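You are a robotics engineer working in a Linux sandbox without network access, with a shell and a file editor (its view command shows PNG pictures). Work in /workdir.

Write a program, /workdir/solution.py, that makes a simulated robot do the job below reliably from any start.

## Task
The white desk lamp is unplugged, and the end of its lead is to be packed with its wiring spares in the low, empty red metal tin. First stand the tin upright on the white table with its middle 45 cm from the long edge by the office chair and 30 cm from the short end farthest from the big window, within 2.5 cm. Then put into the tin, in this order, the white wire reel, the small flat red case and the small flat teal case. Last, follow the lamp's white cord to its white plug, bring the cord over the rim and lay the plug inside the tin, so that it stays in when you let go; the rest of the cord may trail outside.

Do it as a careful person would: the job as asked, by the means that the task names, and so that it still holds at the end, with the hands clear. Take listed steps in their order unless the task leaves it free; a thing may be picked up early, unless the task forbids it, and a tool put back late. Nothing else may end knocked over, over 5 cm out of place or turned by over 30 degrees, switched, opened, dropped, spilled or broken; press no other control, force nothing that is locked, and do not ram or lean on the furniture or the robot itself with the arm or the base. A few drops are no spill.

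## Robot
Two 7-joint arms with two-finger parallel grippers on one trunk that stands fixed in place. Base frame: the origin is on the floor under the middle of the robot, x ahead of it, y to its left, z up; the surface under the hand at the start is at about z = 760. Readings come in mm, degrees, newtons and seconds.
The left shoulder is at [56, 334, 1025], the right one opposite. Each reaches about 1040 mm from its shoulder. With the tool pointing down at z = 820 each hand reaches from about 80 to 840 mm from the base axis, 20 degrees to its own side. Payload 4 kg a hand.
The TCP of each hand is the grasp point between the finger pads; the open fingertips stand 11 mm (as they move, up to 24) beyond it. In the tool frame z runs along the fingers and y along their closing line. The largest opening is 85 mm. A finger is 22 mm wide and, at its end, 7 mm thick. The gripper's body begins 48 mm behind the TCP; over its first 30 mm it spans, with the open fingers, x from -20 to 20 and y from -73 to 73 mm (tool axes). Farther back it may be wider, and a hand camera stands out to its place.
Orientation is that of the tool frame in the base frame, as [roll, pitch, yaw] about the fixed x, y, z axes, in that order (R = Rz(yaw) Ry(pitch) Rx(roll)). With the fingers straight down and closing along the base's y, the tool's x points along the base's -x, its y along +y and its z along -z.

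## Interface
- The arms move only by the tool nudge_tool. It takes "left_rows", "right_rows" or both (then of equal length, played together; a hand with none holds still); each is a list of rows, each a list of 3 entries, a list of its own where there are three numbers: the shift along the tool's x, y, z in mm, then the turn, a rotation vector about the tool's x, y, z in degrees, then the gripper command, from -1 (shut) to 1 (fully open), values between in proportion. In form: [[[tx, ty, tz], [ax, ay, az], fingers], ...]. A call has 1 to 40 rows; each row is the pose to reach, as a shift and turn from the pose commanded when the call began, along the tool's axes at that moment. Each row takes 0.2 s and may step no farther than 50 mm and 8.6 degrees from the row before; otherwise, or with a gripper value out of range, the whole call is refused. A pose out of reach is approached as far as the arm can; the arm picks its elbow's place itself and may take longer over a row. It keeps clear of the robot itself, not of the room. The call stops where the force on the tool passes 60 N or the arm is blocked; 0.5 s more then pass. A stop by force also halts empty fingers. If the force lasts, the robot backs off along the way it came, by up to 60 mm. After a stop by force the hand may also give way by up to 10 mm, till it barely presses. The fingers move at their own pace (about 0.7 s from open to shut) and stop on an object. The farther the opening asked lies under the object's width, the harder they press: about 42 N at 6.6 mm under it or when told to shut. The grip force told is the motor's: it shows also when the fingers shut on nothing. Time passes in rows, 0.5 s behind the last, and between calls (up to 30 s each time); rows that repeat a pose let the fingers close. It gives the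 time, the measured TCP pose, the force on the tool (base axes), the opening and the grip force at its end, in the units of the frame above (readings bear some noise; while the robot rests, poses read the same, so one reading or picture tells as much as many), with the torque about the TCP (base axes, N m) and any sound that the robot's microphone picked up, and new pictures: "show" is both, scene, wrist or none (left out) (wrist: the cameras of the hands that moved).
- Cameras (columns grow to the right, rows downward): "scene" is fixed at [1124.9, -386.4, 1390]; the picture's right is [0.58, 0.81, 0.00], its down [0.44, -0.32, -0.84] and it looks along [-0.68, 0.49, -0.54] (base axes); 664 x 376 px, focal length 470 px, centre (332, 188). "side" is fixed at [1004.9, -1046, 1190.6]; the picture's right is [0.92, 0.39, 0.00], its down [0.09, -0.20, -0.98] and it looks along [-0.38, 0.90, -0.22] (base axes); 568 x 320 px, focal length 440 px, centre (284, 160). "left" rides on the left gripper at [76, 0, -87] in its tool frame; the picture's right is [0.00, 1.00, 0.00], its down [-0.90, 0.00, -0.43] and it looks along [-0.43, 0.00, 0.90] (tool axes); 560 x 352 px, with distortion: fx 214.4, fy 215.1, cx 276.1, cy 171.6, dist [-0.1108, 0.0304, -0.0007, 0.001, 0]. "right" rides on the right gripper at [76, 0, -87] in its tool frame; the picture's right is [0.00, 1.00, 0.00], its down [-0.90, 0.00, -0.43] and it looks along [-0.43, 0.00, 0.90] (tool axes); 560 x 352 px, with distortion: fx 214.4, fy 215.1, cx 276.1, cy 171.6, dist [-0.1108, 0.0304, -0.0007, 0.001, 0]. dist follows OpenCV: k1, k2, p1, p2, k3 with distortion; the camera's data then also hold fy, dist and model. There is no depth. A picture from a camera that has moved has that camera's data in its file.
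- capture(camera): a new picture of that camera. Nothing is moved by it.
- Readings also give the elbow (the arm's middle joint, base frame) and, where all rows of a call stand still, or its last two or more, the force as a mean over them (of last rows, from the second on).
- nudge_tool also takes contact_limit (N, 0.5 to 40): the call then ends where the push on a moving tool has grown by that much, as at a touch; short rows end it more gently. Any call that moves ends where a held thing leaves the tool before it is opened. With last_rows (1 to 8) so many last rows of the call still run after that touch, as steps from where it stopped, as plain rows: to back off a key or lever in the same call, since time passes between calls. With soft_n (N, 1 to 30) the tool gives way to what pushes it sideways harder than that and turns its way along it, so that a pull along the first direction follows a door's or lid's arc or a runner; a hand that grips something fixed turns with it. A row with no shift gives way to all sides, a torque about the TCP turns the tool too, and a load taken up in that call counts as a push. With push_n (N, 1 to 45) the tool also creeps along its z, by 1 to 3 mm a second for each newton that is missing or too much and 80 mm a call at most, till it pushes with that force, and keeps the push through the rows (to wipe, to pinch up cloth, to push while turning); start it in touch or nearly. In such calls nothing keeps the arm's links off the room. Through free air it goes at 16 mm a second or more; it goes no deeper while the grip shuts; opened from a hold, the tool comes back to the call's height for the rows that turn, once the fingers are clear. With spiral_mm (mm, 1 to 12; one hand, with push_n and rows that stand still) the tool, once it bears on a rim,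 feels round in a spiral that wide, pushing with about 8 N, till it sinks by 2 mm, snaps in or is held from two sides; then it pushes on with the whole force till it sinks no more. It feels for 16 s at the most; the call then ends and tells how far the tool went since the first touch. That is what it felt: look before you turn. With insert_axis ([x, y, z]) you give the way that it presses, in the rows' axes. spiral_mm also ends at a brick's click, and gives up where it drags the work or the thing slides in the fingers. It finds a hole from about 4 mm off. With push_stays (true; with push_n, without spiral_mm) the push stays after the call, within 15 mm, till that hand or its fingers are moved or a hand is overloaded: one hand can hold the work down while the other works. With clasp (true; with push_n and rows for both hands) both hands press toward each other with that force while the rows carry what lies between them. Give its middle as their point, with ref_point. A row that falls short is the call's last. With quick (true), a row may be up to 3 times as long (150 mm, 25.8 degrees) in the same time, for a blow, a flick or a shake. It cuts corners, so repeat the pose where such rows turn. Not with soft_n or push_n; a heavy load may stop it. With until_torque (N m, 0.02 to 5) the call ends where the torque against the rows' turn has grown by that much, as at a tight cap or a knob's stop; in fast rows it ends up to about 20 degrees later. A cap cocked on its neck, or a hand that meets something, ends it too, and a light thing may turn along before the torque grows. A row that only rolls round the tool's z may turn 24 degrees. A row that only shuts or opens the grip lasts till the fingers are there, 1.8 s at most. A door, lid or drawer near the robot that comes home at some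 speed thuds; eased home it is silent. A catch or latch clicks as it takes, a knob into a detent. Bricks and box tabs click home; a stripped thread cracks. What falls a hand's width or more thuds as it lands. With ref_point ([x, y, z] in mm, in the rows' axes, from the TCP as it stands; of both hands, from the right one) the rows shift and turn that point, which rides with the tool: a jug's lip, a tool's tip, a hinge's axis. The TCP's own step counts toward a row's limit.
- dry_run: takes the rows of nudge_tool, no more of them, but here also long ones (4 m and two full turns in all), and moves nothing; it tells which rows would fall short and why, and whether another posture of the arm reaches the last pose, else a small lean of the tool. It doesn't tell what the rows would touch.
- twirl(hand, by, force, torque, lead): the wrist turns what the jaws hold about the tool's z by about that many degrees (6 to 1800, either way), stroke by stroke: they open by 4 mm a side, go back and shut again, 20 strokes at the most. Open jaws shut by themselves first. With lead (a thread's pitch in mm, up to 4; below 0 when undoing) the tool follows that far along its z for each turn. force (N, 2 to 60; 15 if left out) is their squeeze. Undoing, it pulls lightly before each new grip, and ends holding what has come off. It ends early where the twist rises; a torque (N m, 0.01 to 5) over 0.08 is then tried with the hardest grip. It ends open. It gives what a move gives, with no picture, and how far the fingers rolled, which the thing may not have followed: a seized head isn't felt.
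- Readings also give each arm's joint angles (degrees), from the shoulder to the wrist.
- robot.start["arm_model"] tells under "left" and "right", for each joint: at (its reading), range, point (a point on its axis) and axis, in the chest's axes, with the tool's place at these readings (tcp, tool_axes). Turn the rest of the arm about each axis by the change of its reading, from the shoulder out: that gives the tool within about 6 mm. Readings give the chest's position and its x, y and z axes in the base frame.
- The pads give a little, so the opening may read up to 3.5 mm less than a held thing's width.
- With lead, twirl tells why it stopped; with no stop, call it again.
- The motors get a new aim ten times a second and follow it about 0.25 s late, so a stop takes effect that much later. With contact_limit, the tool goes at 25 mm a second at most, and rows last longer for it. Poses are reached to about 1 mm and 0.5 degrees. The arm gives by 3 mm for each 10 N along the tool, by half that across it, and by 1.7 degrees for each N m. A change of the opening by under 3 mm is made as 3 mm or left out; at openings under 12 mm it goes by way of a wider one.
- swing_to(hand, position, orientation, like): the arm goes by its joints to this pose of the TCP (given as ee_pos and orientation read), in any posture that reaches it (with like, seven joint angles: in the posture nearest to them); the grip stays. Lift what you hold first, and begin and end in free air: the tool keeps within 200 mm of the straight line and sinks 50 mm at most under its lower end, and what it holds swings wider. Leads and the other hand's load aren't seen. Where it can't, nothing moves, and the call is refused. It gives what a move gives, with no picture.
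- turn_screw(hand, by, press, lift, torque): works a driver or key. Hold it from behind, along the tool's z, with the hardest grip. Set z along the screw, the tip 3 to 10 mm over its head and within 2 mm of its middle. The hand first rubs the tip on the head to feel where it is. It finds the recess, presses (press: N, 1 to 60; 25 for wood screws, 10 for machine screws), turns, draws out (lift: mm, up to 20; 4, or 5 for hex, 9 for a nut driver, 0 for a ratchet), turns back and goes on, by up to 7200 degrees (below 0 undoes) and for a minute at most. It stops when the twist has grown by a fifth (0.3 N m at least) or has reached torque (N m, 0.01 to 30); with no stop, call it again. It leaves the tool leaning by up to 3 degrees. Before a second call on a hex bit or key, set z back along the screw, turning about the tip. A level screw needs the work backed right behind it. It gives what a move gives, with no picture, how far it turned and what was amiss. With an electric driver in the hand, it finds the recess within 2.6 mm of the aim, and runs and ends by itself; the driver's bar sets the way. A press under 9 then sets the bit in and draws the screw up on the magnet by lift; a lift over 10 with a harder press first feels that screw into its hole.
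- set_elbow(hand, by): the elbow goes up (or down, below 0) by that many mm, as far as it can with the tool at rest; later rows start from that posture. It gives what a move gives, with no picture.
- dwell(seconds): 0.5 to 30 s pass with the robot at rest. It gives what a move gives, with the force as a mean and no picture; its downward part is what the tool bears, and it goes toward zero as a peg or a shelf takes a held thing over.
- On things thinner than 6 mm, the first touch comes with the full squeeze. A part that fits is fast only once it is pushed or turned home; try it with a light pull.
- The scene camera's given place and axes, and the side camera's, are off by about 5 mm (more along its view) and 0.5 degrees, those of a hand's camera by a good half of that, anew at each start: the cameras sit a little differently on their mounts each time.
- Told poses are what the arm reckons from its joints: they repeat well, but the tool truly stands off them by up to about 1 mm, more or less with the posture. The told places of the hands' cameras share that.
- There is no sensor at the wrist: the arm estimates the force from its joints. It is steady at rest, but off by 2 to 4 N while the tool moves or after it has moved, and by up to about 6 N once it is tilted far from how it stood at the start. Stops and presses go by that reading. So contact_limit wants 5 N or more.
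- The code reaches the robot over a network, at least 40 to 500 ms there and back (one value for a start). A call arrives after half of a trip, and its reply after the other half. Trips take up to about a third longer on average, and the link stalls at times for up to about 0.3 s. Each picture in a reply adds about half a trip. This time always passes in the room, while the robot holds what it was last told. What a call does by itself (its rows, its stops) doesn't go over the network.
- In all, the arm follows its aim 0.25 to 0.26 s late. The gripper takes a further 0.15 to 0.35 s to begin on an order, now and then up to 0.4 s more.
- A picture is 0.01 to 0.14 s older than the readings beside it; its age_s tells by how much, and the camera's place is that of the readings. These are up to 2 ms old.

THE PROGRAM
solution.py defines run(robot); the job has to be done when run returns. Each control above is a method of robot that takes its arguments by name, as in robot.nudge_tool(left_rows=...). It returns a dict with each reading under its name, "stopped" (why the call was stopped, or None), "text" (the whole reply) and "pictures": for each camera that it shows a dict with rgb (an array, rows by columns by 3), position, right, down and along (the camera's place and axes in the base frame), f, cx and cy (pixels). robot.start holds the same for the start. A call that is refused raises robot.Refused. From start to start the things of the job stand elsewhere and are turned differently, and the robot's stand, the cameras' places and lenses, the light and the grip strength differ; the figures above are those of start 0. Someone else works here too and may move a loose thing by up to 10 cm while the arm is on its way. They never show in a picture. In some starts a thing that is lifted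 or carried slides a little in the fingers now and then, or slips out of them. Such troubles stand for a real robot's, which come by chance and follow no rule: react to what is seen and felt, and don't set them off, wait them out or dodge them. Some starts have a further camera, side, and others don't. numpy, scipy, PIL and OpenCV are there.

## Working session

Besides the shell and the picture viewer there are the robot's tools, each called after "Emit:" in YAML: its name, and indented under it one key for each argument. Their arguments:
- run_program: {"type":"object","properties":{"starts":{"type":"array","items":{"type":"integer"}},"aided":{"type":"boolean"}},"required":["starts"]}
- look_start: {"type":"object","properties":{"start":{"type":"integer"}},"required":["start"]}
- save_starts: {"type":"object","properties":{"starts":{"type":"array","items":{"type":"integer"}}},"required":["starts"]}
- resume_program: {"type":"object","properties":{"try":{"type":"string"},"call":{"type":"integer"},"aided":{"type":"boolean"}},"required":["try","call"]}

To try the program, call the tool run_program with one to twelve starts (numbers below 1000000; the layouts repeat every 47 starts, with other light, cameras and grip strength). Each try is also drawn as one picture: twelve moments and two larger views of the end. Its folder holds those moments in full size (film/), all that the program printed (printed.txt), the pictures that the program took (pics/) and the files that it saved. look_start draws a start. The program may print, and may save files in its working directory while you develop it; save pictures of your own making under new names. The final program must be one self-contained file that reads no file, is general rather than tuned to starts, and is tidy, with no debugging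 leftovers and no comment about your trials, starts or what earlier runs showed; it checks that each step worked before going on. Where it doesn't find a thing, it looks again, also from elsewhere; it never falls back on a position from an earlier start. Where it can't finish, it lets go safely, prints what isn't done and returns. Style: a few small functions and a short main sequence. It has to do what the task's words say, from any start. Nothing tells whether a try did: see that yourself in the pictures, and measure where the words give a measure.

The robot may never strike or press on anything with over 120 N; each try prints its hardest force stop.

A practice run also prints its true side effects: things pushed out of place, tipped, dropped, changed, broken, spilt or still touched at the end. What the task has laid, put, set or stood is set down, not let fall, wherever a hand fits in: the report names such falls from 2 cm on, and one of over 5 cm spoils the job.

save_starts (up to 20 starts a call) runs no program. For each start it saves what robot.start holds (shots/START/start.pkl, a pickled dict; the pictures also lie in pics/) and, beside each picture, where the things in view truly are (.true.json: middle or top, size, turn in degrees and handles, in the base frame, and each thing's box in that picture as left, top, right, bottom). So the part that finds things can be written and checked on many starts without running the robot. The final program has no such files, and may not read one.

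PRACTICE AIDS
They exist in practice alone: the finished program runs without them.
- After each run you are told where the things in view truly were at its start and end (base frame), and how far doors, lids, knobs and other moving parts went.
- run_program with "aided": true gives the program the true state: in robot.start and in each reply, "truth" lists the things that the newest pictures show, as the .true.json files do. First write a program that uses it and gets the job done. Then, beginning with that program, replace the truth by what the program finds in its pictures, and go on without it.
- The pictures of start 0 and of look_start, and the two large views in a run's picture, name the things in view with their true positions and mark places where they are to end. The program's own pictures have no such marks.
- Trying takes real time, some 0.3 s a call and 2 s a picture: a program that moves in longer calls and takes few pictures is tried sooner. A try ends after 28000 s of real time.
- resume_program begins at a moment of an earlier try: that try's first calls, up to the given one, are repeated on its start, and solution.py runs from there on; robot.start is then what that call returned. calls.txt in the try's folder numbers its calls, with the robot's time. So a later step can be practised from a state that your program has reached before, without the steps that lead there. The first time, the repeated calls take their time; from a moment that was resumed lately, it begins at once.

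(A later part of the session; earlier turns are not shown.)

```bash
cd /workdir; cat src/e_room.py src/f_bench.py src/g_handle.py
```

```text
# ---------------------------------------------------------------- the table and what stands on it

# In the table's frame x runs along the edge by the chair and y along the short end, from their common corner.
GOAL = np.array([300.0, 450.0, 0.0])
WORK_AREA = (800, 680)
LOOKOUTS = [(230, 230, 72, 450), (470, 170, 68, 420), (270, 500, 68, 380), (100, 100, 78, 330), (100, 400, 72, 330),
            (620, 120, 62, 300), (520, 380, 60, 330), (300, 60, 72, 300)]  # x, y, how steeply and from how far
CORD_LOOKOUTS = [(240, 760, 62, 330), (320, 430, 68, 360), (130, 470, 70, 330)]
CORD_ROOT, CORD_LENGTH = np.array([480.0, 760.0, 0.0]), 560.0
FURNISHING = {  # middle, half sizes, turn, rounding
    "lamp head": ((500, 570, 298), (192, 24, 14), 0, 0), "lamp arm": ((500, 650, 370), (25, 75, 70), 0, 0),
    "lamp post": ((515, 700, 215), (30, 18, 215), 0, 0), "lamp foot": ((530, 685, 10), (62, 67, 12), 0, 0),
    "speaker": ((106, 912, 54), (40, 40, 54), 10, 10), "spool": ((599, 100, 23), (18, 18, 23), 0, 18),
    "pot": ((660, 880, 95), (165, 125, 97), 0, 30), "stapler": ((720, 700, 20), (100, 60, 20), 0, 0),
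    "canvas": ((400, 925, 95), (95, 60, 97), 0, 0), "tall canvas": ((320, 960, 140), (80, 22, 140), 0, 0),
    "wall": ((400, 1100, 240), (900, 110, 600), 0, 0), "cart": ((-200, 800, -60), (180, 250, 200), 0, 0),
    "mat": ((900, 405, -20), (252, 146, 20), 0, 0),
}


def table_edges(view):
    """Points in the table's plane where a plain, pale surface ends, with the directions into that surface."""
    rgb = cv2.GaussianBlur(view.picture["rgb"], (0, 0), 1).astype(np.float32)
    low, high = rgb.min(2), rgb.max(2)
    slope = np.stack([cv2.Sobel(low, cv2.CV_32F, 1, 0), cv2.Sobel(low, cv2.CV_32F, 0, 1)], -1)
    free = ~ndimage.binary_dilation(view.hidden, iterations=12)
    plain = free & (high - low < 0.22 * high) & (low > 0.55 * np.percentile(low[free], 90)) & (np.linalg.norm(slope, axis=-1) < 32)
    rows, columns = np.nonzero(free & (cv2.Canny(np.int16(slope[..., 0]), np.int16(slope[..., 1]), 40, 80, L2gradient=True) > 0))
    pixels, inward = np.c_[columns, rows], unit(slope[rows, columns])
    points, further, inside = (view.on_plane(pixels + step, TABLE) for step in (0, inward[:, ::-1] * [-1, 1], inward))
    normals = unit(np.cross(further - points, UP))
    normals *= np.sign(((inside - points) * normals).sum(1, keepdims=True))
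    good = np.all([sample(np.float32(plain), pixels + step * inward) > 0.5 for step in (6, 10, 14)], axis=0)
    good &= ((points - view.eye) @ view.axes[2] > 0) & (np.linalg.norm(points - view.eye, axis=1) < 1000)
    return np.c_[points, normals][good]


def find_table(views):
    """The table's frame, from the two edges that meet at the corner before the robot."""
    edges = np.concatenate([table_edges(view) for view in views])

    def strongest_line(inward):
        offsets = edges[edges[:, 3:] @ inward > 0.95, :3] @ inward
        votes = ndimage.gaussian_filter1d(np.histogram(offsets, 800, (-200, 600))[0].astype(float), 3)
        return votes.max(), votes.argmax() - 199.5

    frames = [turn("z", yaw) for yaw in np.arange(-75, -15, 0.2)]
    lines = np.array([[strongest_line(R[:, axis]) for axis in (0, 1)] for R in frames])
    best = lines[:, :, 0].prod(1).argmax()
    if lines[best, :, 0].min() < 2:
        raise Trouble("the table's corner is not to be seen")
    return Pose(frames[best] @ [*lines[best, :, 1], TABLE], frames[best])


# ---------------------------------------------------------------- what is known, and getting about

Load = namedtuple("Load", "name pose least")


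def block_of(name, pose):
    kind = KINDS[name]
    middle = [*pose.p[:2], pose.p[2] if name == "plug" else pose.p[2] + kind.half[2]]
    return Block(upright(middle, heading_of(pose.R[:, 0])), np.array(kind.half), kind.rounding)


def room(arm, poses, opening, blocks):
    """The gap round the hand at each pose; far below zero where the arm can't take the pose."""
    gaps, able = np.full(len(poses.p), -100.0), arm.reaches(poses)
    sideways, below = clearance(Pose(poses.p[able], poses.R[able]), hand_balls(opening), blocks)
    gaps[able] = np.where(below > 0, sideways, -100)
    return gaps


class Bench:
    """The arms, the table, where the things on it were last seen and which ones are in the tin."""

    def __init__(self, robot):
        self.left, self.right = Arm(robot, "left"), Arm(robot, "right")
        self.views = [arm.view(robot.start["pictures"][arm.side]) for arm in (self.left, self.right)]
        self.table = find_table(self.views)
        self.things, self.packed, self.cord = {}, [], np.zeros((0, 3))

    def spot(self, x, y, z=0.0):
        return self.table.p + self.table.R @ [x, y, z]

    @property
    def goal(self):
        return self.spot(*GOAL)

    def blocks(self, but=()):
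        fixed = [Block(compose(self.table, upright(middle, yaw)), np.array(half), rounding)
                 for middle, half, yaw, rounding in FURNISHING.values()]
        return fixed + [block_of(name, pose) for name, pose in self.things.items() if name not in but]

    def travel(self, arm, goal):
        """Go to the pose by the shortest way that leaves room: straight, over the things or drawn back."""
        def turning_points(pose):
            back = unit((SHOULDER[arm.side] - pose.p) * [1, 1, 0])
            return [shifted(pose, max(TABLE + height - pose.p[2], 0) * UP + far * back)
                    for height, far in [(0, 0), (90, 0), (140, 0), (90, 120), (180, 120), (200, 240)]]

        def cost(way):
            poses = batch(path(start, way, 30, 10))
            gaps, below = clearance(poses, balls, blocks)
            pull = np.maximum(np.linalg.norm(poses.p - self.spot(*CORD_ROOT), axis=1) - 400, 0) * tethered
            return (1 + 8 * ~arm.reaches(poses) + np.maximum(30 - np.minimum(gaps, below + 10), 0) ** 2 / 30 + pull).sum()

        start, balls, blocks = arm.pose, hand_balls(max(arm.asked, arm.opening)), self.blocks()
        tethered = bool(arm.load) and arm.load.name == "plug"
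        if arm.load:
            body = block_of(arm.load.name, upright((0, 0, 0), 0))
            corners = body.pose.p + (body.half - body.half[2]) * list(product((-1, 1), (-1, 1), [0]))
            balls = np.r_[balls, np.c_[arm.load.pose.p + corners @ arm.load.pose.R.T, [body.half[2]] * 4]]
        ways = []
        for first, last in product(turning_points(start), turning_points(goal)):
            middle = (first.p + last.p) / 2
            ways += [[first, last, goal], [first, Pose(middle, attitude(arm.bearing(middle), 25)), last, goal]]
        way = min(ways, key=cost)
        for pose in [pose for pose in way if np.linalg.norm(pose.p - start.p) * np.linalg.norm(pose.p - goal.p) > 1] + [goal]:
            arm.move(pose)
            arm.raise_elbow()

    def unwind(self, arm):
        if arm.wound:
            self.travel(arm, arm.home)
            arm.swing_home()

    def look_at(self, point, down, far, aside=0.0):
        """The left hand's view of the point from about that steeply above, that far off and that much from the side.

        From afar the point is in the picture's middle; from close by it may be off it, to spare the wrist."""
        arm, close = self.left, far < 250
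        changes = np.array(list(product((0, -10, 10, -20, 20, -35, 35, -50, 50), (0, -8, 8, -16, 16, -24, -32), (0, 30, 60, 100),
                                        (0, 0.5, 1) if close else [0], range(0, 61, 10) if close else [0])))
        swing, dip, further, straighten, lower = changes.T
        swing, slope = aside + swing, down + dip
        eyes = point - (far + further)[:, None] * turn("ZY", arm.bearing(point) + swing, slope)[..., 0]
        R = attitude(arm.bearing(point) + swing * (1 - straighten), 115.5 - slope - lower)
        poses = Pose(eyes - R @ CAMERA, R)
        up, across, ahead = (unit(point - eyes)[:, None] @ R @ turn("y", -25.5))[:, 0].T
        askance = np.maximum(np.maximum(np.abs(across) / 0.75, np.abs(up - 0.22 * ahead) / 0.3) - ahead, 0)
        blocks = [block for block in self.blocks() if distance_to(block, point) > 15]
        free = np.min([distance_to(block, np.linspace(point, eyes, 20)).min(0) for block in blocks], axis=0)
        costs = np.abs(changes) @ [1, 1.2, 0.25, 2, 0.1] + 300 * askance + 2 * np.maximum(28 - free, 0)
        costs += 10 * np.maximum(25 - room(arm, poses, 85, self.blocks()), 0) + 30 * close * arm.straightness(poses)
        arm.asked = arm.asked if arm.load else 85
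        self.travel(arm, Pose(poses.p[costs.argmin()], poses.R[costs.argmin()]))
        return arm.look()

    def image_for(self, view, name):
        tone = KINDS[name].tone
        if name == "tin" or "tin" not in self.things:
            return view.maps[tone]
        return view.without(tone, self.things["tin"].p + np.r_[circle(55, 60, 16), circle(46, 0, 16)][:, :3])

    def notice(self, view, name):
        """Look for the thing all over the table in the view, and note its pose if it is there."""
        kind, image = KINDS[name], self.image_for(view, name)
        places = spots(view, image, kind.spot, 2 * kind.half[2], self.table, WORK_AREA, 8 if name == "reel" else 3)
        pose, score = fit(view, image, name, places) if len(places) else (None, 0)
        if score > kind.sure:
            self.things[name] = pose
        return score > kind.sure

    def confirm(self, view, name, within):
        """Check that the thing still lies as it was last seen, and note its pose more exactly."""
        before = self.things[name]
        pose, score = fit(view, self.image_for(view, name), name, before.p[None], 4.0)
        turned = "case" in name and angle_between(before, pose) > 20
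        if score > 0.8 * KINDS[name].sure and apart(pose.p, before.p) < within and not turned:
            self.things[name] = pose
            return
        del self.things[name]
        self.notice(view, name)
        raise Trouble(f"the {name} isn't as it was last seen")

    def search(self, names):
        """Look over the table from one place after another till all the things are found; gives the views."""
        views = []
        for x, y, down, far in LOOKOUTS:
            missing = [name for name in names if name not in self.things]
            if not missing:
                break
            views.append(self.look_at(self.spot(x, y), down, far))
            for name in missing:
                self.notice(views[-1], name)
        return views

    def where(self, name):
        if name not in self.things:
            find_plug(self) if name == "plug" else self.search([name])
        if name not in self.things:
            raise Trouble(f"the {name} is not to be seen")
        return self.things[name]


# ---------------------------------------------------------------- choosing a grip, taking and setting down

# Both poses are the tool's in the thing's frame: as the jaws come round it, and once they have squared it.
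Grip = namedtuple("Grip", "entry hold opening width cost")
Plan = namedtuple("Plan", "arm grip target mark")


def fingers_at(tip, R, width):
    return backed(Pose(np.array(tip, float), R), fingertip(width))


def tin_grips(opening):
    """The tin is taken by its wall, on the right or the left."""
    for heading, tilt, side in product(range(0, 360, 15), (15, 22, 30, 38), (-1, 1)):
        hold = compose(upright((0, 0, 0), heading), fingers_at((0, 45 * side, 36), attitude(0, tilt, -9 * side), 2))
        yield Grip(hold, hold, opening, 6, 0)


def spare_grips(name, tilts, either_way=False):
    """The reel is taken from any side, a case by its ends or, if either way will do, also by its sides."""
    headings = range(0, 360, 15) if name == "reel" else range(0, 360, 90 if either_way else 180)
    for heading, tilt, play in product(headings, tilts, (22, 12)):
        width = 38 if "case" in name and heading % 180 else KINDS[name].width
        ahead = min(tilt / 4 - (6 if name == "reel" else 10), 0)
        tip = (ahead, 0, 13 if name == "reel" else max(6.5, 2.5 + 11 * np.sin(np.radians(tilt))))
        hold = compose(upright((0, 0, 0), heading), fingers_at(tip, attitude(0, tilt), width))
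        yield Grip(hold, hold, width + play, width, 12 - play / 2)


def ease(arm, poses, opening, blocks):
    """How well the hand can come to the poses: by the room round it, an upright tool and an easy wrist."""
    gaps = np.minimum(room(arm, poses, opening, blocks), room(arm, backed(poses, 50), opening, blocks))
    strain = arm.twist(poses) / 30 + np.degrees(np.arccos(-poses.R[:, 2, 2] * 0.999)) / 8 + 3 * arm.straightness(poses)
    return np.where(gaps > 0, np.minimum(gaps, 15) - strain, -np.inf)


def plan_move(bench, name, grips, targets, arms, there=None):
    """The best arm, grip and target (from pairs of a pose and its cost), or None if none will do.

    The hand has to keep clear of the other things, and at the target of the blocks that are there."""
    thing, blocks, grips, picks = bench.where(name), bench.blocks([name]), list(grips), []
    for arm, opening in product(arms, {grip.opening for grip in grips} if targets else []):
        alike = [grip for grip in grips if grip.opening == opening]
        marks = ease(arm, compose(thing, batch(grip.entry for grip in alike)), opening, blocks)
        picks += [(mark - grip.cost - 6 * (arm is bench.right), arm, grip) for mark, grip in zip(marks, alike) if mark > -np.inf]
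    plan, tried = None, set()
    places, costs = (batch(pose for pose, _ in targets), np.array([cost for _, cost in targets])) if picks else (None, None)
    for mark, arm, grip in sorted(picks, key=lambda pick: -pick[0]):
        if (arm, id(grip.hold)) in tried or (plan and mark + 15 - costs.min() < plan.mark):
            continue
        tried.add((arm, id(grip.hold)))
        marks = mark + ease(arm, compose(places, grip.hold), grip.width + 10, there or blocks) - costs
        if marks.max() > (plan.mark if plan else -np.inf):
            plan = Plan(arm, grip, targets[marks.argmax()][0], marks.max())
    return plan


def take(bench, name, plan):
    """Grip the thing and lift it, looking at it again before and after the fingers come round it."""
    arm, grip = plan.arm, plan.grip
    check = confirm_plug if name == "plug" else Bench.confirm
    arm.asked = 85
    bench.unwind(arm)
    bench.travel(arm, backed(compose(bench.things[name], grip.entry), 65))
    check(bench, arm.look(), name, 20)
    entry = compose(bench.things[name], grip.entry)
    arm.grip(grip.opening)
    arm.move(backed(entry, 42))
    if arm.feel(entry) > 5:
        raise Trouble(f"the fingers met something at the {name}")
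    check(bench, arm.look(), name, 7)
    width = arm.grip(0)
    if not (width > 2.5 if name == "plug" else abs(width - grip.width) < 5):
        arm.grip(grip.opening)
        raise Trouble(f"the grip on the {name} is {width:.0f} mm wide")
    del bench.things[name]
    arm.load = Load(name, inverse(grip.hold), width / 2 if name == "tin" else width / 3)
    arm.move(shifted(arm.pose, 30 * UP), step=10)


def let_go(arm, play):
    arm.grip(arm.opening + play)
    arm.move(backed(arm.pose, 55), step=10)


def set_down(bench, arm, target):
    """Lower the held thing till the table bears it, and let go."""
    name, pose = arm.load.name, compose(target, inverse(arm.load.pose))
    bench.travel(arm, shifted(pose, 25 * UP))
    arm.feel(shifted(pose, -5 * UP))
    let_go(arm, 18)
    bench.things[name] = target


def free_spots(bench, name):
    """Poses on the near part of the table, clear of the other things and the goal, that suit the left hand."""
    others = [pose.p for other, pose in bench.things.items() if other != name] + [bench.goal]
    places = [bench.spot(x, y) for x, y in product(range(90, 400, 60), range(90, 340, 60))]
    gaps = [min(apart(place, other) for other in others) for place in places]
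    return [(upright(place, bench.left.bearing(place) + flip), max(170 - gap, 0) / 10 + apart(place, bench.spot(200, 200)) / 50)
            for place, gap in zip(places, gaps) if gap > 115 for flip in (0, 180)]


def fetch_near(bench, name):
    """Bring a spare, with either hand, to where the left hand can take it well."""
    grips = spare_grips(name, (5, 15, 25, 35, 45), either_way=True)
    plan = plan_move(bench, name, grips, free_spots(bench, name), [bench.left, bench.right])
    if plan is None:
        raise Trouble(f"no hand can get at the {name}")
    if plan.arm is bench.right:
        bench.travel(bench.left, bench.left.home)
    take(bench, name, plan)
    set_down(bench, plan.arm, plan.target)
    if plan.arm is bench.right:
        bench.travel(bench.right, bench.right.home)
```

```bash
cd /workdir; cat src/h_plug.py src/i_job.py
```

```text
# ---------------------------------------------------------------- handling the plug

def bare_table(bench, view):
    """The view with all blanked that is known not to be the table, the cord or the plug."""
    rows, columns = view.hidden.shape
    pixels = np.stack(np.meshgrid(np.arange(1.5, columns, 4), np.arange(1.5, rows, 4)), -1)
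    floor = view.on_plane(pixels, TABLE)
    known = (((floor - bench.table.p) @ bench.table.R)[..., :2].min(-1) < 10) | ((floor - view.eye) @ view.axes[2] < 0)
    for block, height in product(bench.blocks(["plug"]), (0, 20, 40, 60, 80, 100, 140, 180)):
        if height < min(block.pose.p[2] + block.half[2] + 10, view.eye[2]) - TABLE:
            known |= distance_to(block, floor + (view.eye - floor) * height / (view.eye[2] - TABLE)) < 8
    view = copy(view)
    view.hide(cv2.resize(np.uint8(known), (columns, rows), interpolation=cv2.INTER_NEAREST) > 0)
    return view


def likely_plugs(bench, views, centre, radius):
    """The likeliest plugs that lie on the table within the radius of the centre, clear of the other things."""
    places = bench.table.p + np.array(list(product(range(10, 760, 6), range(150, 960, 6), [0]))) @ bench.table.R.T
    places = places[np.linalg.norm((places - centre)[:, :2], axis=1) < radius]
    places = places[np.min([distance_to(block, places + 20 * UP) for block in bench.blocks(["plug"])], axis=0) > 12]
    return spot_plug([bare_table(bench, view) for view in views], places, 4) if len(places) else []


def inspect_plug(bench, place):
    """Look closely round the place from three sides, and note the plug's pose and its cord if it is there."""
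    bench.things["plug"] = upright(place, 0)
    views = [bench.look_at(place, 80, 220)]
    for pose, _ in likely_plugs(bench, views, place, 130)[:1]:
        bench.things["plug"] = pose
        views += [bench.look_at(pose.p, 48, 200, aside) for aside in (45, -35)]
        bench.things["plug"], score = fit_plug(views, pose.p)
        if score > KINDS["plug"].sure:
            bench.cord = cord_points(views, bench.things["plug"])
            return True
    del bench.things["plug"]
    return False


def cord_views(bench, aside=0):
    return [bench.look_at(bench.spot(x, y), down, far, aside) for x, y, down, far in CORD_LOOKOUTS]


def find_plug(bench):
    """Look over all that the cord can reach, and take the likeliest plug that also holds up from close by."""
    for aside in (0, -25):
        for pose, _ in likely_plugs(bench, cord_views(bench, aside), bench.spot(*CORD_ROOT), CORD_LENGTH)[:2]:
            if inspect_plug(bench, pose.p):
                return


def fresh_plug(bench):
    """The plug's pose, as seen just now."""
    if "plug" in bench.things:
        inspect_plug(bench, bench.things["plug"].p)
    return bench.where("plug")


def confirm_plug(bench, view, name, within):
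    before = bench.things[name]
    C, R, scores = refine(plug_score([view], before.p), np.tile(before.p, (4, 1)), np.tile(before.R, (4, 1, 1)), 2.0, np.eye(3)[:2], UP[None])
    note("confirm_plug", scores[0], C[0] - before.p)
    if scores[0] < 0.7 * KINDS[name].sure or apart(C[0], before.p) > within + 3:
        raise Trouble("the plug isn't as it was last seen")


def cord_strain(bench, plug, target):
    """By how many degrees the plug at the target is turned against its springy cord, which swings about the lamp."""
    root = bench.spot(*CORD_ROOT)
    swing = heading_of(target.p - root) - heading_of(plug.p - root)
    return angle_between(compose(upright((0, 0, 0), swing), plug), target)


def plug_skin():
    """Points spread over the plug's body, and their normals."""
    around = np.random.default_rng(0).uniform(-1, 1, (6000, 3)) * (PLUG_HALF + 1)
    core = np.clip(around, PLUG_BEVEL - PLUG_HALF, PLUG_HALF - PLUG_BEVEL)
    shell = np.abs(np.linalg.norm(around - core, axis=1) - PLUG_BEVEL) < 1
    return (core + PLUG_BEVEL * unit(around - core))[shell], unit(around - core)[shell]


def plug_grips(bench):
    """Grips on the plug's sides or ends, costed by how much of it the pads get and by the cord in their way.

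    The jaws may come askew, as they square the plug when they shut."""
    def under_pads(points, margin):
        return (np.abs(points[:, 0] - tips[:, :1]) < 11 + margin) & (points[:, 2] < tips[:, 2:] + margin)

    plug, (skin, normals) = bench.things["plug"], plug_skin()
    cord = (bench.cord - plug.p) @ plug.R
    tips = np.array(list(product((-12, -6, 0, 6, 12), [0], (-8, -4, 0, 4, 9))), float)
    askews = np.array(list(product((0, -12, 12, -24, 24, -36, 36), repeat=2)))
    for quarter, rise in product(range(0, 360, 90), range(0, 360, 12)):
        square, width = turn("ZY", quarter, rise) @ attitude(0, 0), 40 if quarter % 180 else 36
        holds = [fingers_at(square @ tip, square, width) for tip in tips]
        entries = square @ turn("XZ", *askews.T)
        usable = ((plug.R @ entries)[:, 2, 2] < -0.2) & bench.left.reaches(fingers_at(plug.p, plug.R @ entries, width))
        for R, askew in zip(entries[usable], np.hypot(*askews[usable].T)):
            body, stubs, lead, facing = skin @ R, PLUG_STUBS @ R, cord @ R, normals @ R[:, 1]
            cover = np.minimum(*(under_pads(body, -2) @ np.clip((side * facing - 0.7) / 0.25, 0, 1) for side in (-1, 1)))
            half, stub = ((under_pads(points, 1) * np.abs(points[:, 1])).max(1) for points in (body, stubs))
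            tangle = under_pads(lead, 4) @ (np.abs(np.abs(lead[:, 1]) - 42) < 28).astype(float)
            costs = askew / 4 + 120 / (cover + 1) + np.maximum(stub - half, 0) + np.minimum(tangle / 2, 20)
            for index, play in product(np.nonzero(costs < 40)[0], (10, 22)):
                opening = min(6 * round((2 * max(half[index], stub[index]) + play) / 6), 84)
                yield Grip(fingers_at(R @ tips[index], R, width), holds[index], opening, width, costs[index] + (22 - play) / 2)


def plug_spots(bench, plug):
    """Poses in which the plug lies handy, with its cord at ease and off the goal."""
    root = bench.spot(*CORD_ROOT)
    others = [pose.p for name, pose in bench.things.items() if name != "plug"] + [bench.goal]
    lead, targets = np.clip(apart(plug.p, root) + 15, 310, 430), []
    for angle, swing in product(range(185, 222, 4), range(-180, 180, 12)):
        place = root + bench.table.R @ turn("z", angle)[:, 0] * lead
        gap = min(apart(place, other) for other in others)
        target = Pose(np.r_[place[:2], plug.p[2]], turn("z", swing) @ plug.R)
        if gap > 110:
            targets.append((target, max(190 - gap, 0) / 5 + apart(place, SHOULDER["left"]) / 15 + cord_strain(bench, plug, target) / 8))
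    return targets


def fetch_plug(bench):
    """Bring the plug into the open, beside the goal."""
    plan = plan_move(bench, "plug", plug_grips(bench), plug_spots(bench, bench.things["plug"]), [bench.left])
    if plan is None:
        raise Trouble("the hand can't get at the plug")
    take(bench, "plug", plan)
    set_down(bench, plan.arm, plan.target)


# ---------------------------------------------------------------- the steps of the job

# For each spare: the height on which it comes to lie, and how far it can lie towards the tin's far wall.
TRIES = 4
STACK = {"reel": (4, 14), "red case": (24, 14.5), "teal case": (38, 17)}
BERTH = 68.0
LOWEST = 17  # with a spare held lower than this, the knuckles would wedge in the tin's rim


def tin_frame(bench):
    """The tin's place, with x towards the wall by which the spares are stacked."""
    return upright(bench.where("tin").p, bench.left.bearing(bench.goal) - 35)


def survey(bench):
    """Take up the working posture, find the things and measure the table anew from all the views."""
    bench.right.swing_home()
    bench.left.swing_home()
    views = bench.search(["tin", *SPARES])
    along_cord = cord_views(bench)
    bench.table = find_table(bench.views + views + along_cord)
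    for pose, score in likely_plugs(bench, along_cord, bench.spot(*CORD_ROOT), CORD_LENGTH)[:1]:
        note("survey plug", (pose.p - bench.table.p) @ bench.table.R, score * 100)
        if score > KINDS["plug"].sure:
            bench.things["plug"] = pose


def goal_is_bare(bench, view):
    """Whether neither the plug nor its cord shows where the tin is to stand."""
    rings = np.concatenate([circle(radius, 2, 90) for radius in range(2, 72, 2)])[:, :3] + bench.goal
    if "tin" in bench.things:
        hull = view.hull(bench.things["tin"].p + np.r_[circle(60, 60, 16), circle(52, 0, 16)][:, :3])
        rings = rings[[cv2.pointPolygonTest(hull, pixel, False) < 0 for pixel in view.project(rings).tolist()]]
    ridges = sample(cv2.GaussianBlur(view.grey - cordless(view, bench.goal), (0, 0), 0.8), view.project(rings))
    note("bare", np.sort(np.nan_to_num(ridges))[-10:-9] * 100, np.nanmedian(ridges) * 100)
    return (ridges > 0.045).sum() < 10


def stand_tin(bench):
    """Clear the goal, stand the tin on it and check where it stands."""
    bench.where("tin")
    for name in SPARES:
        if name in bench.things and apart(bench.things[name].p, bench.goal) < 95:
            fetch_near(bench, name)
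    for _ in range(2 * ("plug" not in bench.packed)):
        if apart(bench.where("plug").p, bench.goal) > 150 and goal_is_bare(bench, bench.look_at(bench.goal, 70, 280)):
            break
        fresh_plug(bench)
        fetch_plug(bench)
    targets = [(upright(bench.goal, yaw), abs(yaw) * bool(bench.packed)) for yaw in range(-180, 180, 15)]
    plan = plan_move(bench, "tin", tin_grips(22 if bench.packed else 34), targets, [bench.left])
    if plan is None:
        raise Trouble("the hand can't get at the tin")
    take(bench, "tin", plan)
    set_down(bench, plan.arm, upright(plan.target.p, heading_of(plan.target.R[:, 0])))
    bench.things["tin"] = upright(bench.goal, 0)
    check_tin(bench)


def check_tin(bench):
    view = bench.look_at(bench.where("tin").p + 40 * UP, 80, 220)
    bench.confirm(view, "tin", 20)
    return view


def shows_in_tin(bench, view, name):
    """Whether the spare's colour shows on top of the stack."""
    floor, offset = STACK[name]
    top = compose(tin_frame(bench), upright((offset, 0, floor + 2 * KINDS[name].half[2]), 0)).p
    values = sample(view.maps[KINDS[name].tone], view.project(top + np.r_[circle(11, 0, 16), circle(16, 0, 16)][:, :3]))
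    note("shows", name, np.isfinite(values).mean() * 100, (values > 0.15).mean() * 100)
    return (values > 0.15).mean() > 0.35


def pack(bench, name):
    """Lay a spare on the stack by the tin's far wall, which leaves a gap for the plug on the near side."""
    arm, (floor, offset) = bench.left, STACK[name]

    def in_tin(x, height):
        return compose(tin_frame(bench), upright((x, 0, height), 0))

    def direct_plan():
        tilt = next((tilt for tilt in range(11, 35) if arm.reaches(
            compose(in_tin(offset, 85), fingers_at((-7, 0, 6), attitude(0, tilt), 50)))), 35)
        yaws = range(0, 360, 15) if name == "reel" else (0, 180)
        targets = [(compose(in_tin(offset, floor), upright((0, 0, 0), yaw)), 0) for yaw in yaws]
        return plan_move(bench, name, spare_grips(name, [tilt]), targets, [arm], bench.blocks([name, "tin"]))

    if name not in bench.things and shows_in_tin(bench, check_tin(bench), name):
        return bench.packed.append(name)
    plan = direct_plan()
    if plan is None:
        fetch_near(bench, name)
        plan = direct_plan()
    if plan is None:
        raise Trouble(f"the left hand can't get at the {name}")
    take(bench, name, plan)
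    hold = compose(upright((0, 0, 0), -heading_of(plan.grip.hold.R[:, 0])), plan.grip.hold)
    bench.travel(arm, compose(in_tin(10, 80), hold))
    bench.confirm(arm.look(), "tin", 12)
    arm.move(compose(in_tin(10, 70), hold))
    way = [(11, 58), (offset, floor + 14), (offset, max(floor + 1.5, LOWEST))]
    short = arm.feel(*[compose(in_tin(x, height), hold) for x, height in way])
    note("short", short)
    if short > 15:
        arm.move(compose(in_tin(10, 85), hold), step=10)
        raise Trouble(f"the {name} doesn't go down into the tin")
    if short > 1.5:
        arm.move(shifted(arm.pose, 1.5 * UP))
    let_go(arm, 4.5)
    if not shows_in_tin(bench, check_tin(bench), name):
        raise Trouble(f"the {name} doesn't show in the tin")
    bench.packed.append(name)


def plug_berths(bench, plug):
    """Poses of the plug just over the gap beside the stack, each with its cost; along the gap it lies deepest."""
    lengthwise = [(yaw, dip, lean, -22, 0) for yaw, dip, lean in product((90, -90), (20, 32, 44), (-8, 0, 8))]
    anyhow = [(yaw, dip, 0, -21, 14 + 3 * (yaw != 0)) for yaw, dip in product(range(-180, 180, 15), (0, 15))]
    frame, berths = tin_frame(bench), []
    for yaw, dip, lean, x, cost in lengthwise + anyhow:
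        target = compose(frame, Pose(np.array([x, 0, BERTH + 6 * bool(cost)]), turn("YZY", lean, yaw, -dip)))
        from_lamp = np.degrees(np.arccos(target.R[:, 0] @ unit(bench.spot(*CORD_ROOT) - target.p)))
        berths.append((target, cost + cord_strain(bench, plug, target) / 8 + max(from_lamp - 90, 0) / 5 + (abs(dip - 32) / 8 + abs(lean) / 6) * (cost == 0)))
    return berths


def lay_plug(bench):
    """Bring the plug over the rim and lower it into the gap beside the stack."""
    def direct_plan():
        berths, frame = plug_berths(bench, fresh_plug(bench)), tin_frame(bench)
        top = block_of("teal case", compose(frame, upright((STACK["teal case"][1], 0, STACK["teal case"][0]), 0)))
        there = bench.blocks(["plug", "tin"]) + [top, block_of("tin", frame)._replace(hollow=True)]
        return plan_move(bench, "plug", plug_grips(bench), berths, [arm], there)

    def over_berth(height):
        place = np.r_[(plan.target.p + bench.things["tin"].p - tin)[:2], TABLE + height]
        return compose(Pose(place, plan.target.R), plan.grip.hold)

    arm, tin = bench.left, bench.where("tin").p
    plan = direct_plan()
    if plan is None or (plan.mark < -10 and apart(bench.things["plug"].p, SHOULDER["left"]) > 850):
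        fetch_plug(bench)
        plan = direct_plan()
    if plan is None:
        raise Trouble("there is no good grip on the plug")
    take(bench, "plug", plan)
    if arm.opening < 28:
        raise Trouble("the plug hangs by its cord")
    bench.travel(arm, over_berth(102))
    bench.confirm(arm.look(), "tin", 12)
    arm.move(over_berth(98))
    short = arm.feel(over_berth(51))
    note("short", short); arm.look()
    if short > 28:
        arm.move(over_berth(102), step=10)
        raise Trouble("the plug doesn't go down into the tin")
    if short > 1.5:
        arm.move(shifted(arm.pose, 1.5 * UP))
    let_go(arm, 8)
    if plug_in_tin(bench) is None:
        raise Trouble("the plug doesn't show in the tin")
    bench.packed.append("plug")


def plug_in_tin(bench):
    """The plug's pose if it shows within the tin's rim."""
    views = [check_tin(bench)]
    tin = tin_frame(bench)
    views += [bench.look_at(tin.p + 60 * UP, 55, 190, aside) for aside in (55, -55)]
    fits = [fit_plug(views, tin.p + tin.R @ place, on_table=False) for place in [(-22, 0, 52), (-10, 0, 70)]]
    pose, score = max(fits, key=lambda found: found[1])
    note("   plug in tin", (pose.p - 9.5 * pose.R[:, 2] - tin.p) @ tin.R, "body", (pose.p - tin.p) @ tin.R, "cord", pose.R[:, 0] @ tin.R, "top", pose.R[:, 2] @ tin.R, score * 100)
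    return pose if score > KINDS["plug"].sure and apart(pose.p, tin.p) < 36 else None


def recover(bench):
    """After a mishap: set down what a hand still holds, and draw the hands back."""
    for arm in (bench.left, bench.right):
        if arm.load:
            name = arm.load.name
            held = compose(arm.pose, arm.load.pose)
            targets = plug_spots(bench, Pose(np.r_[held.p[:2], TABLE + 25], held.R)) if name == "plug" else free_spots(bench, name)
            marks = ease(arm, compose(batch(pose for pose, _ in targets), inverse(arm.load.pose)), 60, bench.blocks())
            set_down(bench, arm, targets[(marks - [cost for _, cost in targets]).argmax()][0])
        elif arm.pose.p[2] < TABLE + 70 and arm.pose.R[2, 2] < -0.3:
            arm.move(backed(arm.pose, 55), step=15)
    if apart(bench.right.pose.p, bench.right.home.p) > 20:
        bench.travel(bench.right, bench.right.home)


def next_step(bench):
    """The first part of the job that is still to do: its words and its function."""
    if "tin" not in bench.things or apart(bench.things["tin"].p, bench.goal) > 16:
        return "standing the tin at its place", stand_tin
    for name in SPARES:
        if name not in bench.packed:
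            return f"putting the {name} into the tin", lambda bench: pack(bench, name)
    if "plug" not in bench.packed:
        return "laying the plug into the tin", lay_plug
    return None


def run(robot):
    bench = Bench(robot)
    survey(bench)
    work(robot, bench)


def work(robot, bench):
    tries = Counter()
    while (step := next_step(bench)) and tries[step[0]] < TRIES:
        tries[step[0]] += 1
        try:
            recover(bench)
            step[1](bench)
        except Trouble as trouble:
            print(f"Trouble in {step[0]}: {trouble}.")
            note("TROUBLE", trouble)
    bench.travel(bench.left, bench.left.home)
    step = next_step(bench)
    print(f"Not done: {step[0]}, and what follows it." if step else "The tin stands at its place, packed.")
```

```bash
cd /workdir; cat dev/build.sh dev/rec.py dev/wrap_.py dev/n.sh dev/k.sh dev/t26.py dev/res1.py; ls runs | tail -20
```

```text
#!/bin/bash
cd /workdir
cat src/[a-z]_*.py dev/rec.py dev/wrap_.py "$@" > solution.py && python -c "import ast;ast.parse(open('solution.py').read())" && wc -l solution.py


# DEV ONLY
import pickle, time
LOG = []
TRUTH = {}
NAMES = {"scrap tin": "tin", "wire reel": "reel", "clip case": "red case", "washer case": "teal case", "desk lamp plug": "plug"}
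_notes = open("notes.txt", "w")
def note(*a):
    s = " ".join(str(np.round(x, 1)) if isinstance(x, (np.ndarray, float, np.floating)) else str(x) for x in a)
    _notes.write(s + "\n"); _notes.flush()
class Recorder:
    def __init__(s, robot):
        s.r = robot; s.start = robot.start; s.Refused = robot.Refused; s.n = 0; s.tag = "start"; s.keep(robot.start, "start", {})
    def keep(s, o, name, kw):
        import inspect
        who = ">".join(f.function for f in inspect.stack(0)[2:9][::-1] if f.function not in ("play", "call", "<module>", "run", "main", "<lambda>"))
        for t in o.get("truth") or []:
            TRUTH[NAMES.get(t["name"], t["name"])] = t
        if o.get("pictures"):
            LOG.append((s.n, who, o)); note(s.n, "pic", list(o["pictures"]), who)
        elif "left_ee_pos" in o:
            side = "right" if "right_rows" in kw or kw.get("hand") == "right" else "left"
            note(s.n, who, side[0], "t", o["time_s"], o[side + "_ee_pos"], o[side + "_orientation"], "F", o[side + "_ft_force"], "w", o[side + "_grip_width"], o[side + "_grasp_force"], [round(j) for j in o[side + "_joint angles"]], round(o[side + "_elbow"][2]), o["stopped"] or "", [l for l in o["text"].split("\n") if "sound" in l or "heard" in l] or "")
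    def __getattr__(s, name):
        def call(*a, **kw):
            o = getattr(s.r, name)(*a, **kw); s.n += 1; s.keep(o, name, kw); return o
        return call
    def save(s):
        pickle.dump(LOG, open("log.pkl", "wb"))

_run = run
def rel(bench, n):
    t = TRUTH.get(n)
    if not t or "tin" not in TRUTH: return ""
    R = turn("z", bench.left.bearing(bench.goal) - 35)
    return f"{n} {np.round((np.array(t['centre']) - np.r_[TRUTH['tin']['centre'][:2], 760]) @ R).astype(int).tolist()} t{t['tilt']}"
def _logged(f):
    def g(*a, **k):
        note(">>", f.__name__, *[x for x in a if isinstance(x, str)])
        try: r = f(*a, **k)
        finally:
            b = a[0]
            if f.__name__ in ("check_tin",) and TRUTH: note("   in tin:", *[rel(b, n) for n in (*SPARES, "plug")], "tin-goal", np.array(TRUTH["tin"]["centre"][:2]) - b.goal[:2], "tilt", TRUTH["tin"]["tilt"])
        if f.__name__ == "plan_move": note("   plan", r and (r.arm.side, r.grip.opening, round(float(r.grip.cost), 1), ((r.target.p - b.table.p) @ b.table.R).round().tolist(), "mark", round(float(r.mark), 1)), describe(b, r) if r and a[1] == "plug" else "")
        return r
    return g
for _n in ("stand_tin", "pack", "lay_plug", "fetch_plug", "fetch_near", "find_plug", "check_tin", "plan_move"):
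    globals()[_n] = _logged(globals()[_n])
_fit_plug = fit_plug
def fit_plug(views, place, *a, **k):
    r = _fit_plug(views, place, *a, **k)
    if sys._getframe(1).f_code.co_name == "inspect_plug":
        b = sys._getframe(1).f_locals["bench"]; t = TRUTH.get("plug")
        note("   plug", (r[0].p - b.table.p) @ b.table.R, "boot", heading_of(r[0].R[:, 0]) + 45, "pitch", np.degrees(np.arcsin(r[0].R[2, 0])), "roll", np.degrees(np.arcsin(r[0].R[2, 1])), "up", r[0].R[2, 2], "score", r[1] * 100, *(["err", r[0].p - 9.5 * r[0].R[:, 2] - t["centre"], wrap(heading_of(r[0].R[:, 1]) - t["yaw"]), "tilt", t["tilt"]] if t else []))
    return r
import sys
_fit = fit
def fit(view, image, name, places, *a):
    pose, score = _fit(view, image, name, places, *a)
    t = TRUTH.get(name)
    note("   fit", name, len(places), round(score * 100), pose.p[:2], *(["err", pose.p[:2] - t["centre"][:2], wrap(heading_of(pose.R[:, 0]) - t["yaw"] - 90) * ("case" in name)] if t else []))
    return pose, score
def run(robot):
    robot = Recorder(robot)
    try: RESUME(robot) if RESUME else _run(robot)
    finally: robot.save()
RESUME = None

def describe(b, r):
    e = compose(b.things["plug"], r.grip.entry); h = r.grip.hold; tip = backed(h, -fingertip(r.grip.width)).p @ h.R
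    s = f"{'side' if r.grip.width == 36 else 'end'} askew {angle_between(h, r.grip.entry):.0f} tip {tip[0]:.0f},{tip[2]:.0f} tilt {np.degrees(np.arccos(-e.R[2, 2])):.0f} twist {b.left.twist(e):.0f} gap {room(b.left, batch([e]), r.grip.opening, b.blocks(['plug']))[0]:.0f}"
    if "tin" in b.things and apart(r.target.p, b.things["tin"].p) < 40:
        Q = tin_frame(b).R.T @ r.target.R; t = compose(r.target, h)
        s += f" BERTH yaw {heading_of(Q[:, 0]):.0f} dip {np.degrees(np.arcsin(Q[2, 0])):.0f} lean {np.degrees(np.arcsin(Q[2, 1])):.0f} tilt {np.degrees(np.arccos(-t.R[2, 2])):.0f} twist {b.left.twist(t):.0f}"
    return s + f" strain {cord_strain(b, b.things['plug'], r.target):.0f}"
#!/bin/bash
# compact notes: n.sh run from to
sed -e 's/_run_module_as_main>_run_code>//; s/_run>//; s/g>//g; s/>follow//; s/; the commanded pose.*//; s/the force on the tool changed by as much as was asked/touch/' /workdir/runs/$1/notes.txt | grep -v ' pic ' | sed -n "${2:-1},${3:-999}p" | cut -c1-215
#!/bin/bash
for r in "$@"; do for d in /workdir/runs/$r; do echo "=== $(basename $d)"; /workdir/dev/n.sh $(basename $d) | grep -E '^(>> (fetch|lay|find)|   plug|TROUBLE|berth|survey plug|   in tin.*plug .-?[0-9]{1,2}, -?[0-9]{1,2},)' | cut -c1-190; done; done
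from pd import *
from itertools import product
S.note=lambda *a:None
w=open('wrap_.py').read(); exec(w[w.index('def describe'):],S.__dict__)
class Rb: start={}
D=pickle.load(open('close.pkl','rb')); ims=[]
def mk(s):
    b=S.Bench.__new__(S.Bench); b.table=table_of(s); b.packed=list(S.SPARES); b.left=S.Arm(Rb,'left'); b.right=S.Arm(Rb,'right'); b.things={'tin':S.upright(b.goal,0)}; return b
def handlines(im,v,tool,opening,q,k,size):
    tip=S.fingertip(opening)
    for j in(-1,1):
        P=np.array([(-11,j*opening/2,tip-45),(-11,j*opening/2,tip),(11,j*opening/2,tip),(11,j*opening/2,tip-45)])@tool.R.T+tool.p
        L=((v.project(P)-q)*k+size/2).astype(np.int32); cv2.polylines(im,[L],False,(0,255,0) if j<0 else (0,200,255),1,cv2.LINE_AA)
for s,n,vs,pose,T in [D[i] for i in eval(sys.argv[1])]:
    views=[S.View(p,S.Pose(*t),w,o) for p,t,w,o in vs]; pose=S.Pose(*pose); b=mk(s); b.things['plug']=pose
    t0=time.time(); b.cord=S.cord_points(views,pose); t1=time.time(); G=list(S.plug_grips(b)); t2=time.time()
    frame=S.tin_frame(b); top=S.block_of("teal case", S.compose(frame, S.upright((17,0,38),0)))
    there=b.blocks(["plug","tin"])+[top,S.block_of("tin",frame)._replace(hollow=True)]
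    p1=S.plan_move(b,'plug',G,S.plug_berths(b,pose),[b.left],there); t3=time.time()
    p2=S.plan_move(b,'plug',G,S.plug_spots(b,pose),[b.left]); t4=time.time()
    print(s,n,len(b.cord),len(G),'t',np.diff([t0,t1,t2,t3,t4]))
    for p in(p1,p2): print('    ',p and (round(p.mark,1),round(p.grip.cost,1),p.grip.opening,S.describe(b,p)))
    p=p1 if p1 and(p1.mark>-10 or S.apart(pose.p,S.SHOULDER['left'])<850) else p2
    for v in views:
        size=220;half=85; c=pose.p+[0,0,10]; im=draw(v,None,c,size,half); q=v.project(c); k=size/(2*half/v.millimetres(c))
        for x in (v.project(b.cord)-q)*k+size/2: cv2.circle(im,(int(x[0]),int(x[1])),0,(255,0,0),-1)
        if p: handlines(im,v,S.compose(pose,p.grip.entry),p.grip.opening,q,k,size)
        ims.append(lab(im,f'{s} {n}'))
sheet(ims,9,'../tmp/a.png')
def RESUME(robot):
    b = Bench.__new__(Bench); b.left, b.right = Arm(robot, "left"), Arm(robot, "right")
    b.left.look(); t = np.array([*TRUTH["tin"]["centre"][:2], 760.])
    cs = [np.array([220, 35, 760]) + turn("z", -45) @ [u, v, 0] for u, v in [(0,0),(50,-50),(50,0),(100,0),(100,-50),(50,50)]]
    b.table = upright(min(cs, key=lambda c: apart(c + turn("z", -45) @ GOAL, t)), -45)
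    b.things = {"tin": upright(t, 0)}; b.packed = list(SPARES)
    global tin_frame
    tin_frame = lambda bench: upright(bench.where("tin").p, bench.left.bearing(bench.goal))
    work(robot, b)
004_start2
004_start5
004_start6
005_start16
006_start0
006_start19
006_start2
006_start3
007_start0
007_start19
007_start2
007_start3
008_start0
008_start1
008_start2
008_start4
008_start5
008_start6
008_start7
008_start8
```

```bash
cd /workdir/dev; cat pd.py | head -60; python t26.py '[0,27,28,31,16,7,8,9,10,11,37,38,40,41,42,32]' 2>&1 | cut -c1-200
```

```text
# plug data sets: (start, tag, views, truth dict)
from t8 import *
def psets(pattern='006*'):
    G=defaultdict(dict);TT={}
    far=[];close=[]
    for s,t,side,v,T in calibrated(old_views(('f0','f1','p0','p2','p3'))): G[s][t]=v; TT[s]=T
    for s in sorted(G):
        far.append((s,'old',[G[s]['f1'],G[s]['f0']],TT[s])); close.append((s,'old',[G[s][t] for t in('p2','p3','p0')],TT[s]))
    for d in sorted(glob.glob('/workdir/runs/'+pattern)):
        TA={}; run=[]; last=None
        for s,(n,who),side,v,T in calibrated(new_views(os.path.basename(d))):
            TA={**TA,**T}
            kind='far' if 'cord_views' in who else 'close' if 'inspect_plug' in who else None
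            run=run+[v] if kind==last else [v]; last=kind
            if kind=='far' and len(run)==2: far.append((s,n,run,TA)); last=None
            if kind=='close' and len(run)==3:
                c=np.array(TA['plug']['centre']); last=None
                if 'plug' in T and np.linalg.norm(run[-1].project(c)-[276,172])<90: close.append((s,n,run,TA))
    def uniq(L):
        out=[];seen=defaultdict(int)
        for x in L:
            k=(x[0],x[1]=='old',tuple(np.round(np.array(x[3]['plug']['centre'])/15)),tuple(np.round(np.array(x[3]['tin']['centre'])/50))); seen[k]+=1
            if seen[k]<=1: out.append(x)
        return out
    return uniq(far),uniq(close)
def bench_of(s,T):
    b=S.Bench.__new__(S.Bench); b.table=table_of(s); b.packed=[]
    b.things={n:S.upright([*T[n]['centre'][:2],760],T[n]['yaw']+90) for n in('tin',*S.SPARES) if n in T}; return b
0 old 97 14508 t [0.1 0.3 0.3 0.2]
     (np.float64(-3.2), np.float64(8.4), 66, 'end askew 17 tip 12,9 tilt 24 twist 7 gap 29 BERTH yaw 90 dip 20 lean -0 tilt 31 twist 44 strain 49')
     (np.float64(-38.7), np.float64(9.3), 72, 'end askew 27 tip 6,9 tilt 24 twist 6 gap 30 strain 7')
1 104 2295 2418 t [0.9 0.1 0.2 0.2]
     (np.float64(-32.0), np.float64(14.4), 66, 'end askew 17 tip -0,-4 tilt 50 twist 25 gap 17 BERTH yaw 165 dip 15 lean 0 tilt 50 twist 24 strain 89')
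     (np.float64(-49.7), np.float64(12.0), 66, 'end askew 17 tip -6,-4 tilt 50 twist 25 gap 21 strain 1')
1 121 1890 4874 t [0.8 0.1 0.2 0.1]
     (np.float64(-45.8), np.float64(29.5), 72, 'end askew 24 tip 6,-0 tilt 64 twist 50 gap 14 BERTH yaw 93 dip 20 lean -8 tilt 20 twist 31 strain 137')
     (np.float64(-67.2), np.float64(21.8), 66, 'end askew 12 tip -12,4 tilt 52 twist 14 gap 6 strain 4')
2 122 440 18238 t [0.4 0.4 0.5 0.3]
     (np.float64(4.9), np.float64(7.9), 60, 'side askew 0 tip 6,-0 tilt 18 twist 19 gap 30 BERTH yaw 87 dip 20 lean 8 tilt 33 twist 50 strain 18')
     (np.float64(-27.4), np.float64(3.2), 60, 'side askew 0 tip -12,9 tilt 18 twist 19 gap 30 strain 4')
3 85 692 2504 t [0.4 0.1 0.1 0.1]
     (np.float64(-57.3), np.float64(23.0), 48, 'side askew 38 tip -0,-8 tilt 64 twist 73 gap 1 BERTH yaw -82 dip 43 lean -8 tilt 64 twist 40 strain 59')
     (np.float64(-83.7), np.float64(23.0), 48, 'side askew 38 tip -0,-8 tilt 64 twist 73 gap 1 strain 5')
9 old 479 5174 t [0.2 0.1 0.2 0.1]
     (np.float64(-34.8), np.float64(15.4), 48, 'side askew 12 tip -0,-4 tilt 53 twist 1 gap 2 BERTH yaw 87 dip 20 lean 8 tilt 68 twist 37 strain 56')
     (np.float64(-62.4), np.float64(12.1), 48, 'side askew 12 tip -6,4 tilt 53 twist 1 gap 1 strain 0')
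10 old 482 4972 t [0.2 0.1 0.3 0.2]
     (np.float64(-29.4), np.float64(14.8), 66, 'side askew 17 tip 12,0 tilt 53 twist 24 gap 19 BERTH yaw 15 dip 0 lean 0 tilt 84 twist 22 strain 47')
     (np.float64(-56.8), np.float64(12.6), 66, 'side askew 17 tip 6,-4 tilt 53 twist 24 gap 14 strain 30')
12 old 464 3956 t [0.8 0.1 0.1 0.1]
     (np.float64(-42.3), np.float64(22.5), 48, 'side askew 12 tip -0,-8 tilt 48 twist 10 gap 0 BERTH yaw -90 dip 20 lean 0 tilt 28 twist 55 strain 46')
     (np.float64(-72.3), np.float64(22.5), 48, 'side askew 12 tip -0,-8 tilt 48 twist 10 gap 0 strain 2')
13 old 481 3348 t [0.5 0.1 0.1 0.1]
     (np.float64(-54.6), np.float64(38.6), 60, 'side askew 50 tip -0,-4 tilt 61 twist 65 gap 6 BERTH yaw -90 dip 32 lean 0 tilt 16 twist 54 strain 40')
     (np.float64(-78.5), np.float64(33.7), 66, 'end askew 27 tip -12,0 tilt 56 twist 77 gap 15 strain 42')
14 old 380 5380 t [0.2 0.1 0.2 0.2]
     (np.float64(-40.3), np.float64(20.0), 54, 'side askew 27 tip 6,-8 tilt 53 twist 53 gap 2 BERTH yaw -82 dip 43 lean -8 tilt 52 twist 45 strain 69')
     (np.float64(-58.7), np.float64(8.4), 60, 'side askew 12 tip -6,-4 tilt 53 twist 15 gap 1 strain 11')
7 33 553 7822 t [0.2 0.2 0.5 0.2]
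     (np.float64(-23.5), np.float64(8.5), 66, 'end askew 17 tip -12,0 tilt 32 twist 57 gap 30 BERTH yaw 150 dip 15 lean -0 tilt 28 twist 18 strain 107')
     (np.float64(-39.5), np.float64(6.9), 66, 'end askew 17 tip -12,9 tilt 32 twist 57 gap 30 strain 3')
7 57 303 10346 t [0.1 0.2 0.3 0.2]
     (np.float64(3.5), np.float64(6.0), 60, 'side askew 0 tip 0,-8 tilt 19 twist 17 gap 30 BERTH yaw -90 dip 44 lean -0 tilt 16 twist 55 strain 14')
     (np.float64(-27.5), np.float64(1.1), 60, 'side askew 0 tip -0,9 tilt 19 twist 17 gap 30 strain 0')
8 120 434 1774 t [0.2 0.1 0.  0.1]
     None
     None
8 165 542 13952 t [0.2 0.3 0.6 0.2]
     (np.float64(-9.9), np.float64(27.0), 60, 'side askew 0 tip 12,-4 tilt 30 twist 7 gap 30 BERTH yaw 90 dip 44 lean 0 tilt 32 twist 54 strain 7')
     (np.float64(-46.1), np.float64(6.2), 60, 'side askew 12 tip -12,9 tilt 42 twist 9 gap 30 strain 3')
8 184 357 9812 t [0.2 0.3 0.6 0.3]
     (np.float64(-26.0), np.float64(7.7), 60, 'side askew 0 tip -0,-4 tilt 52 twist 15 gap 19 BERTH yaw 165 dip 15 lean 0 tilt 33 twist 128 strain 98')
     (np.float64(-50.4), np.float64(8.8), 60, 'side askew 0 tip 12,0 tilt 52 twist 15 gap 28 strain 18')
4 107 614 6308 t [0.5 0.2 0.3 0.2]
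     (np.float64(-27.3), np.float64(25.8), 66, 'side askew 43 tip -0,4 tilt 42 twist 73 gap 11 BERTH yaw 87 dip 20 lean 8 tilt 33 twist 50 strain 13')
     (np.float64(-52.7), np.float64(12.3), 60, 'end askew 0 tip -12,-8 tilt 49 twist 49 gap 12 strain 3')
```

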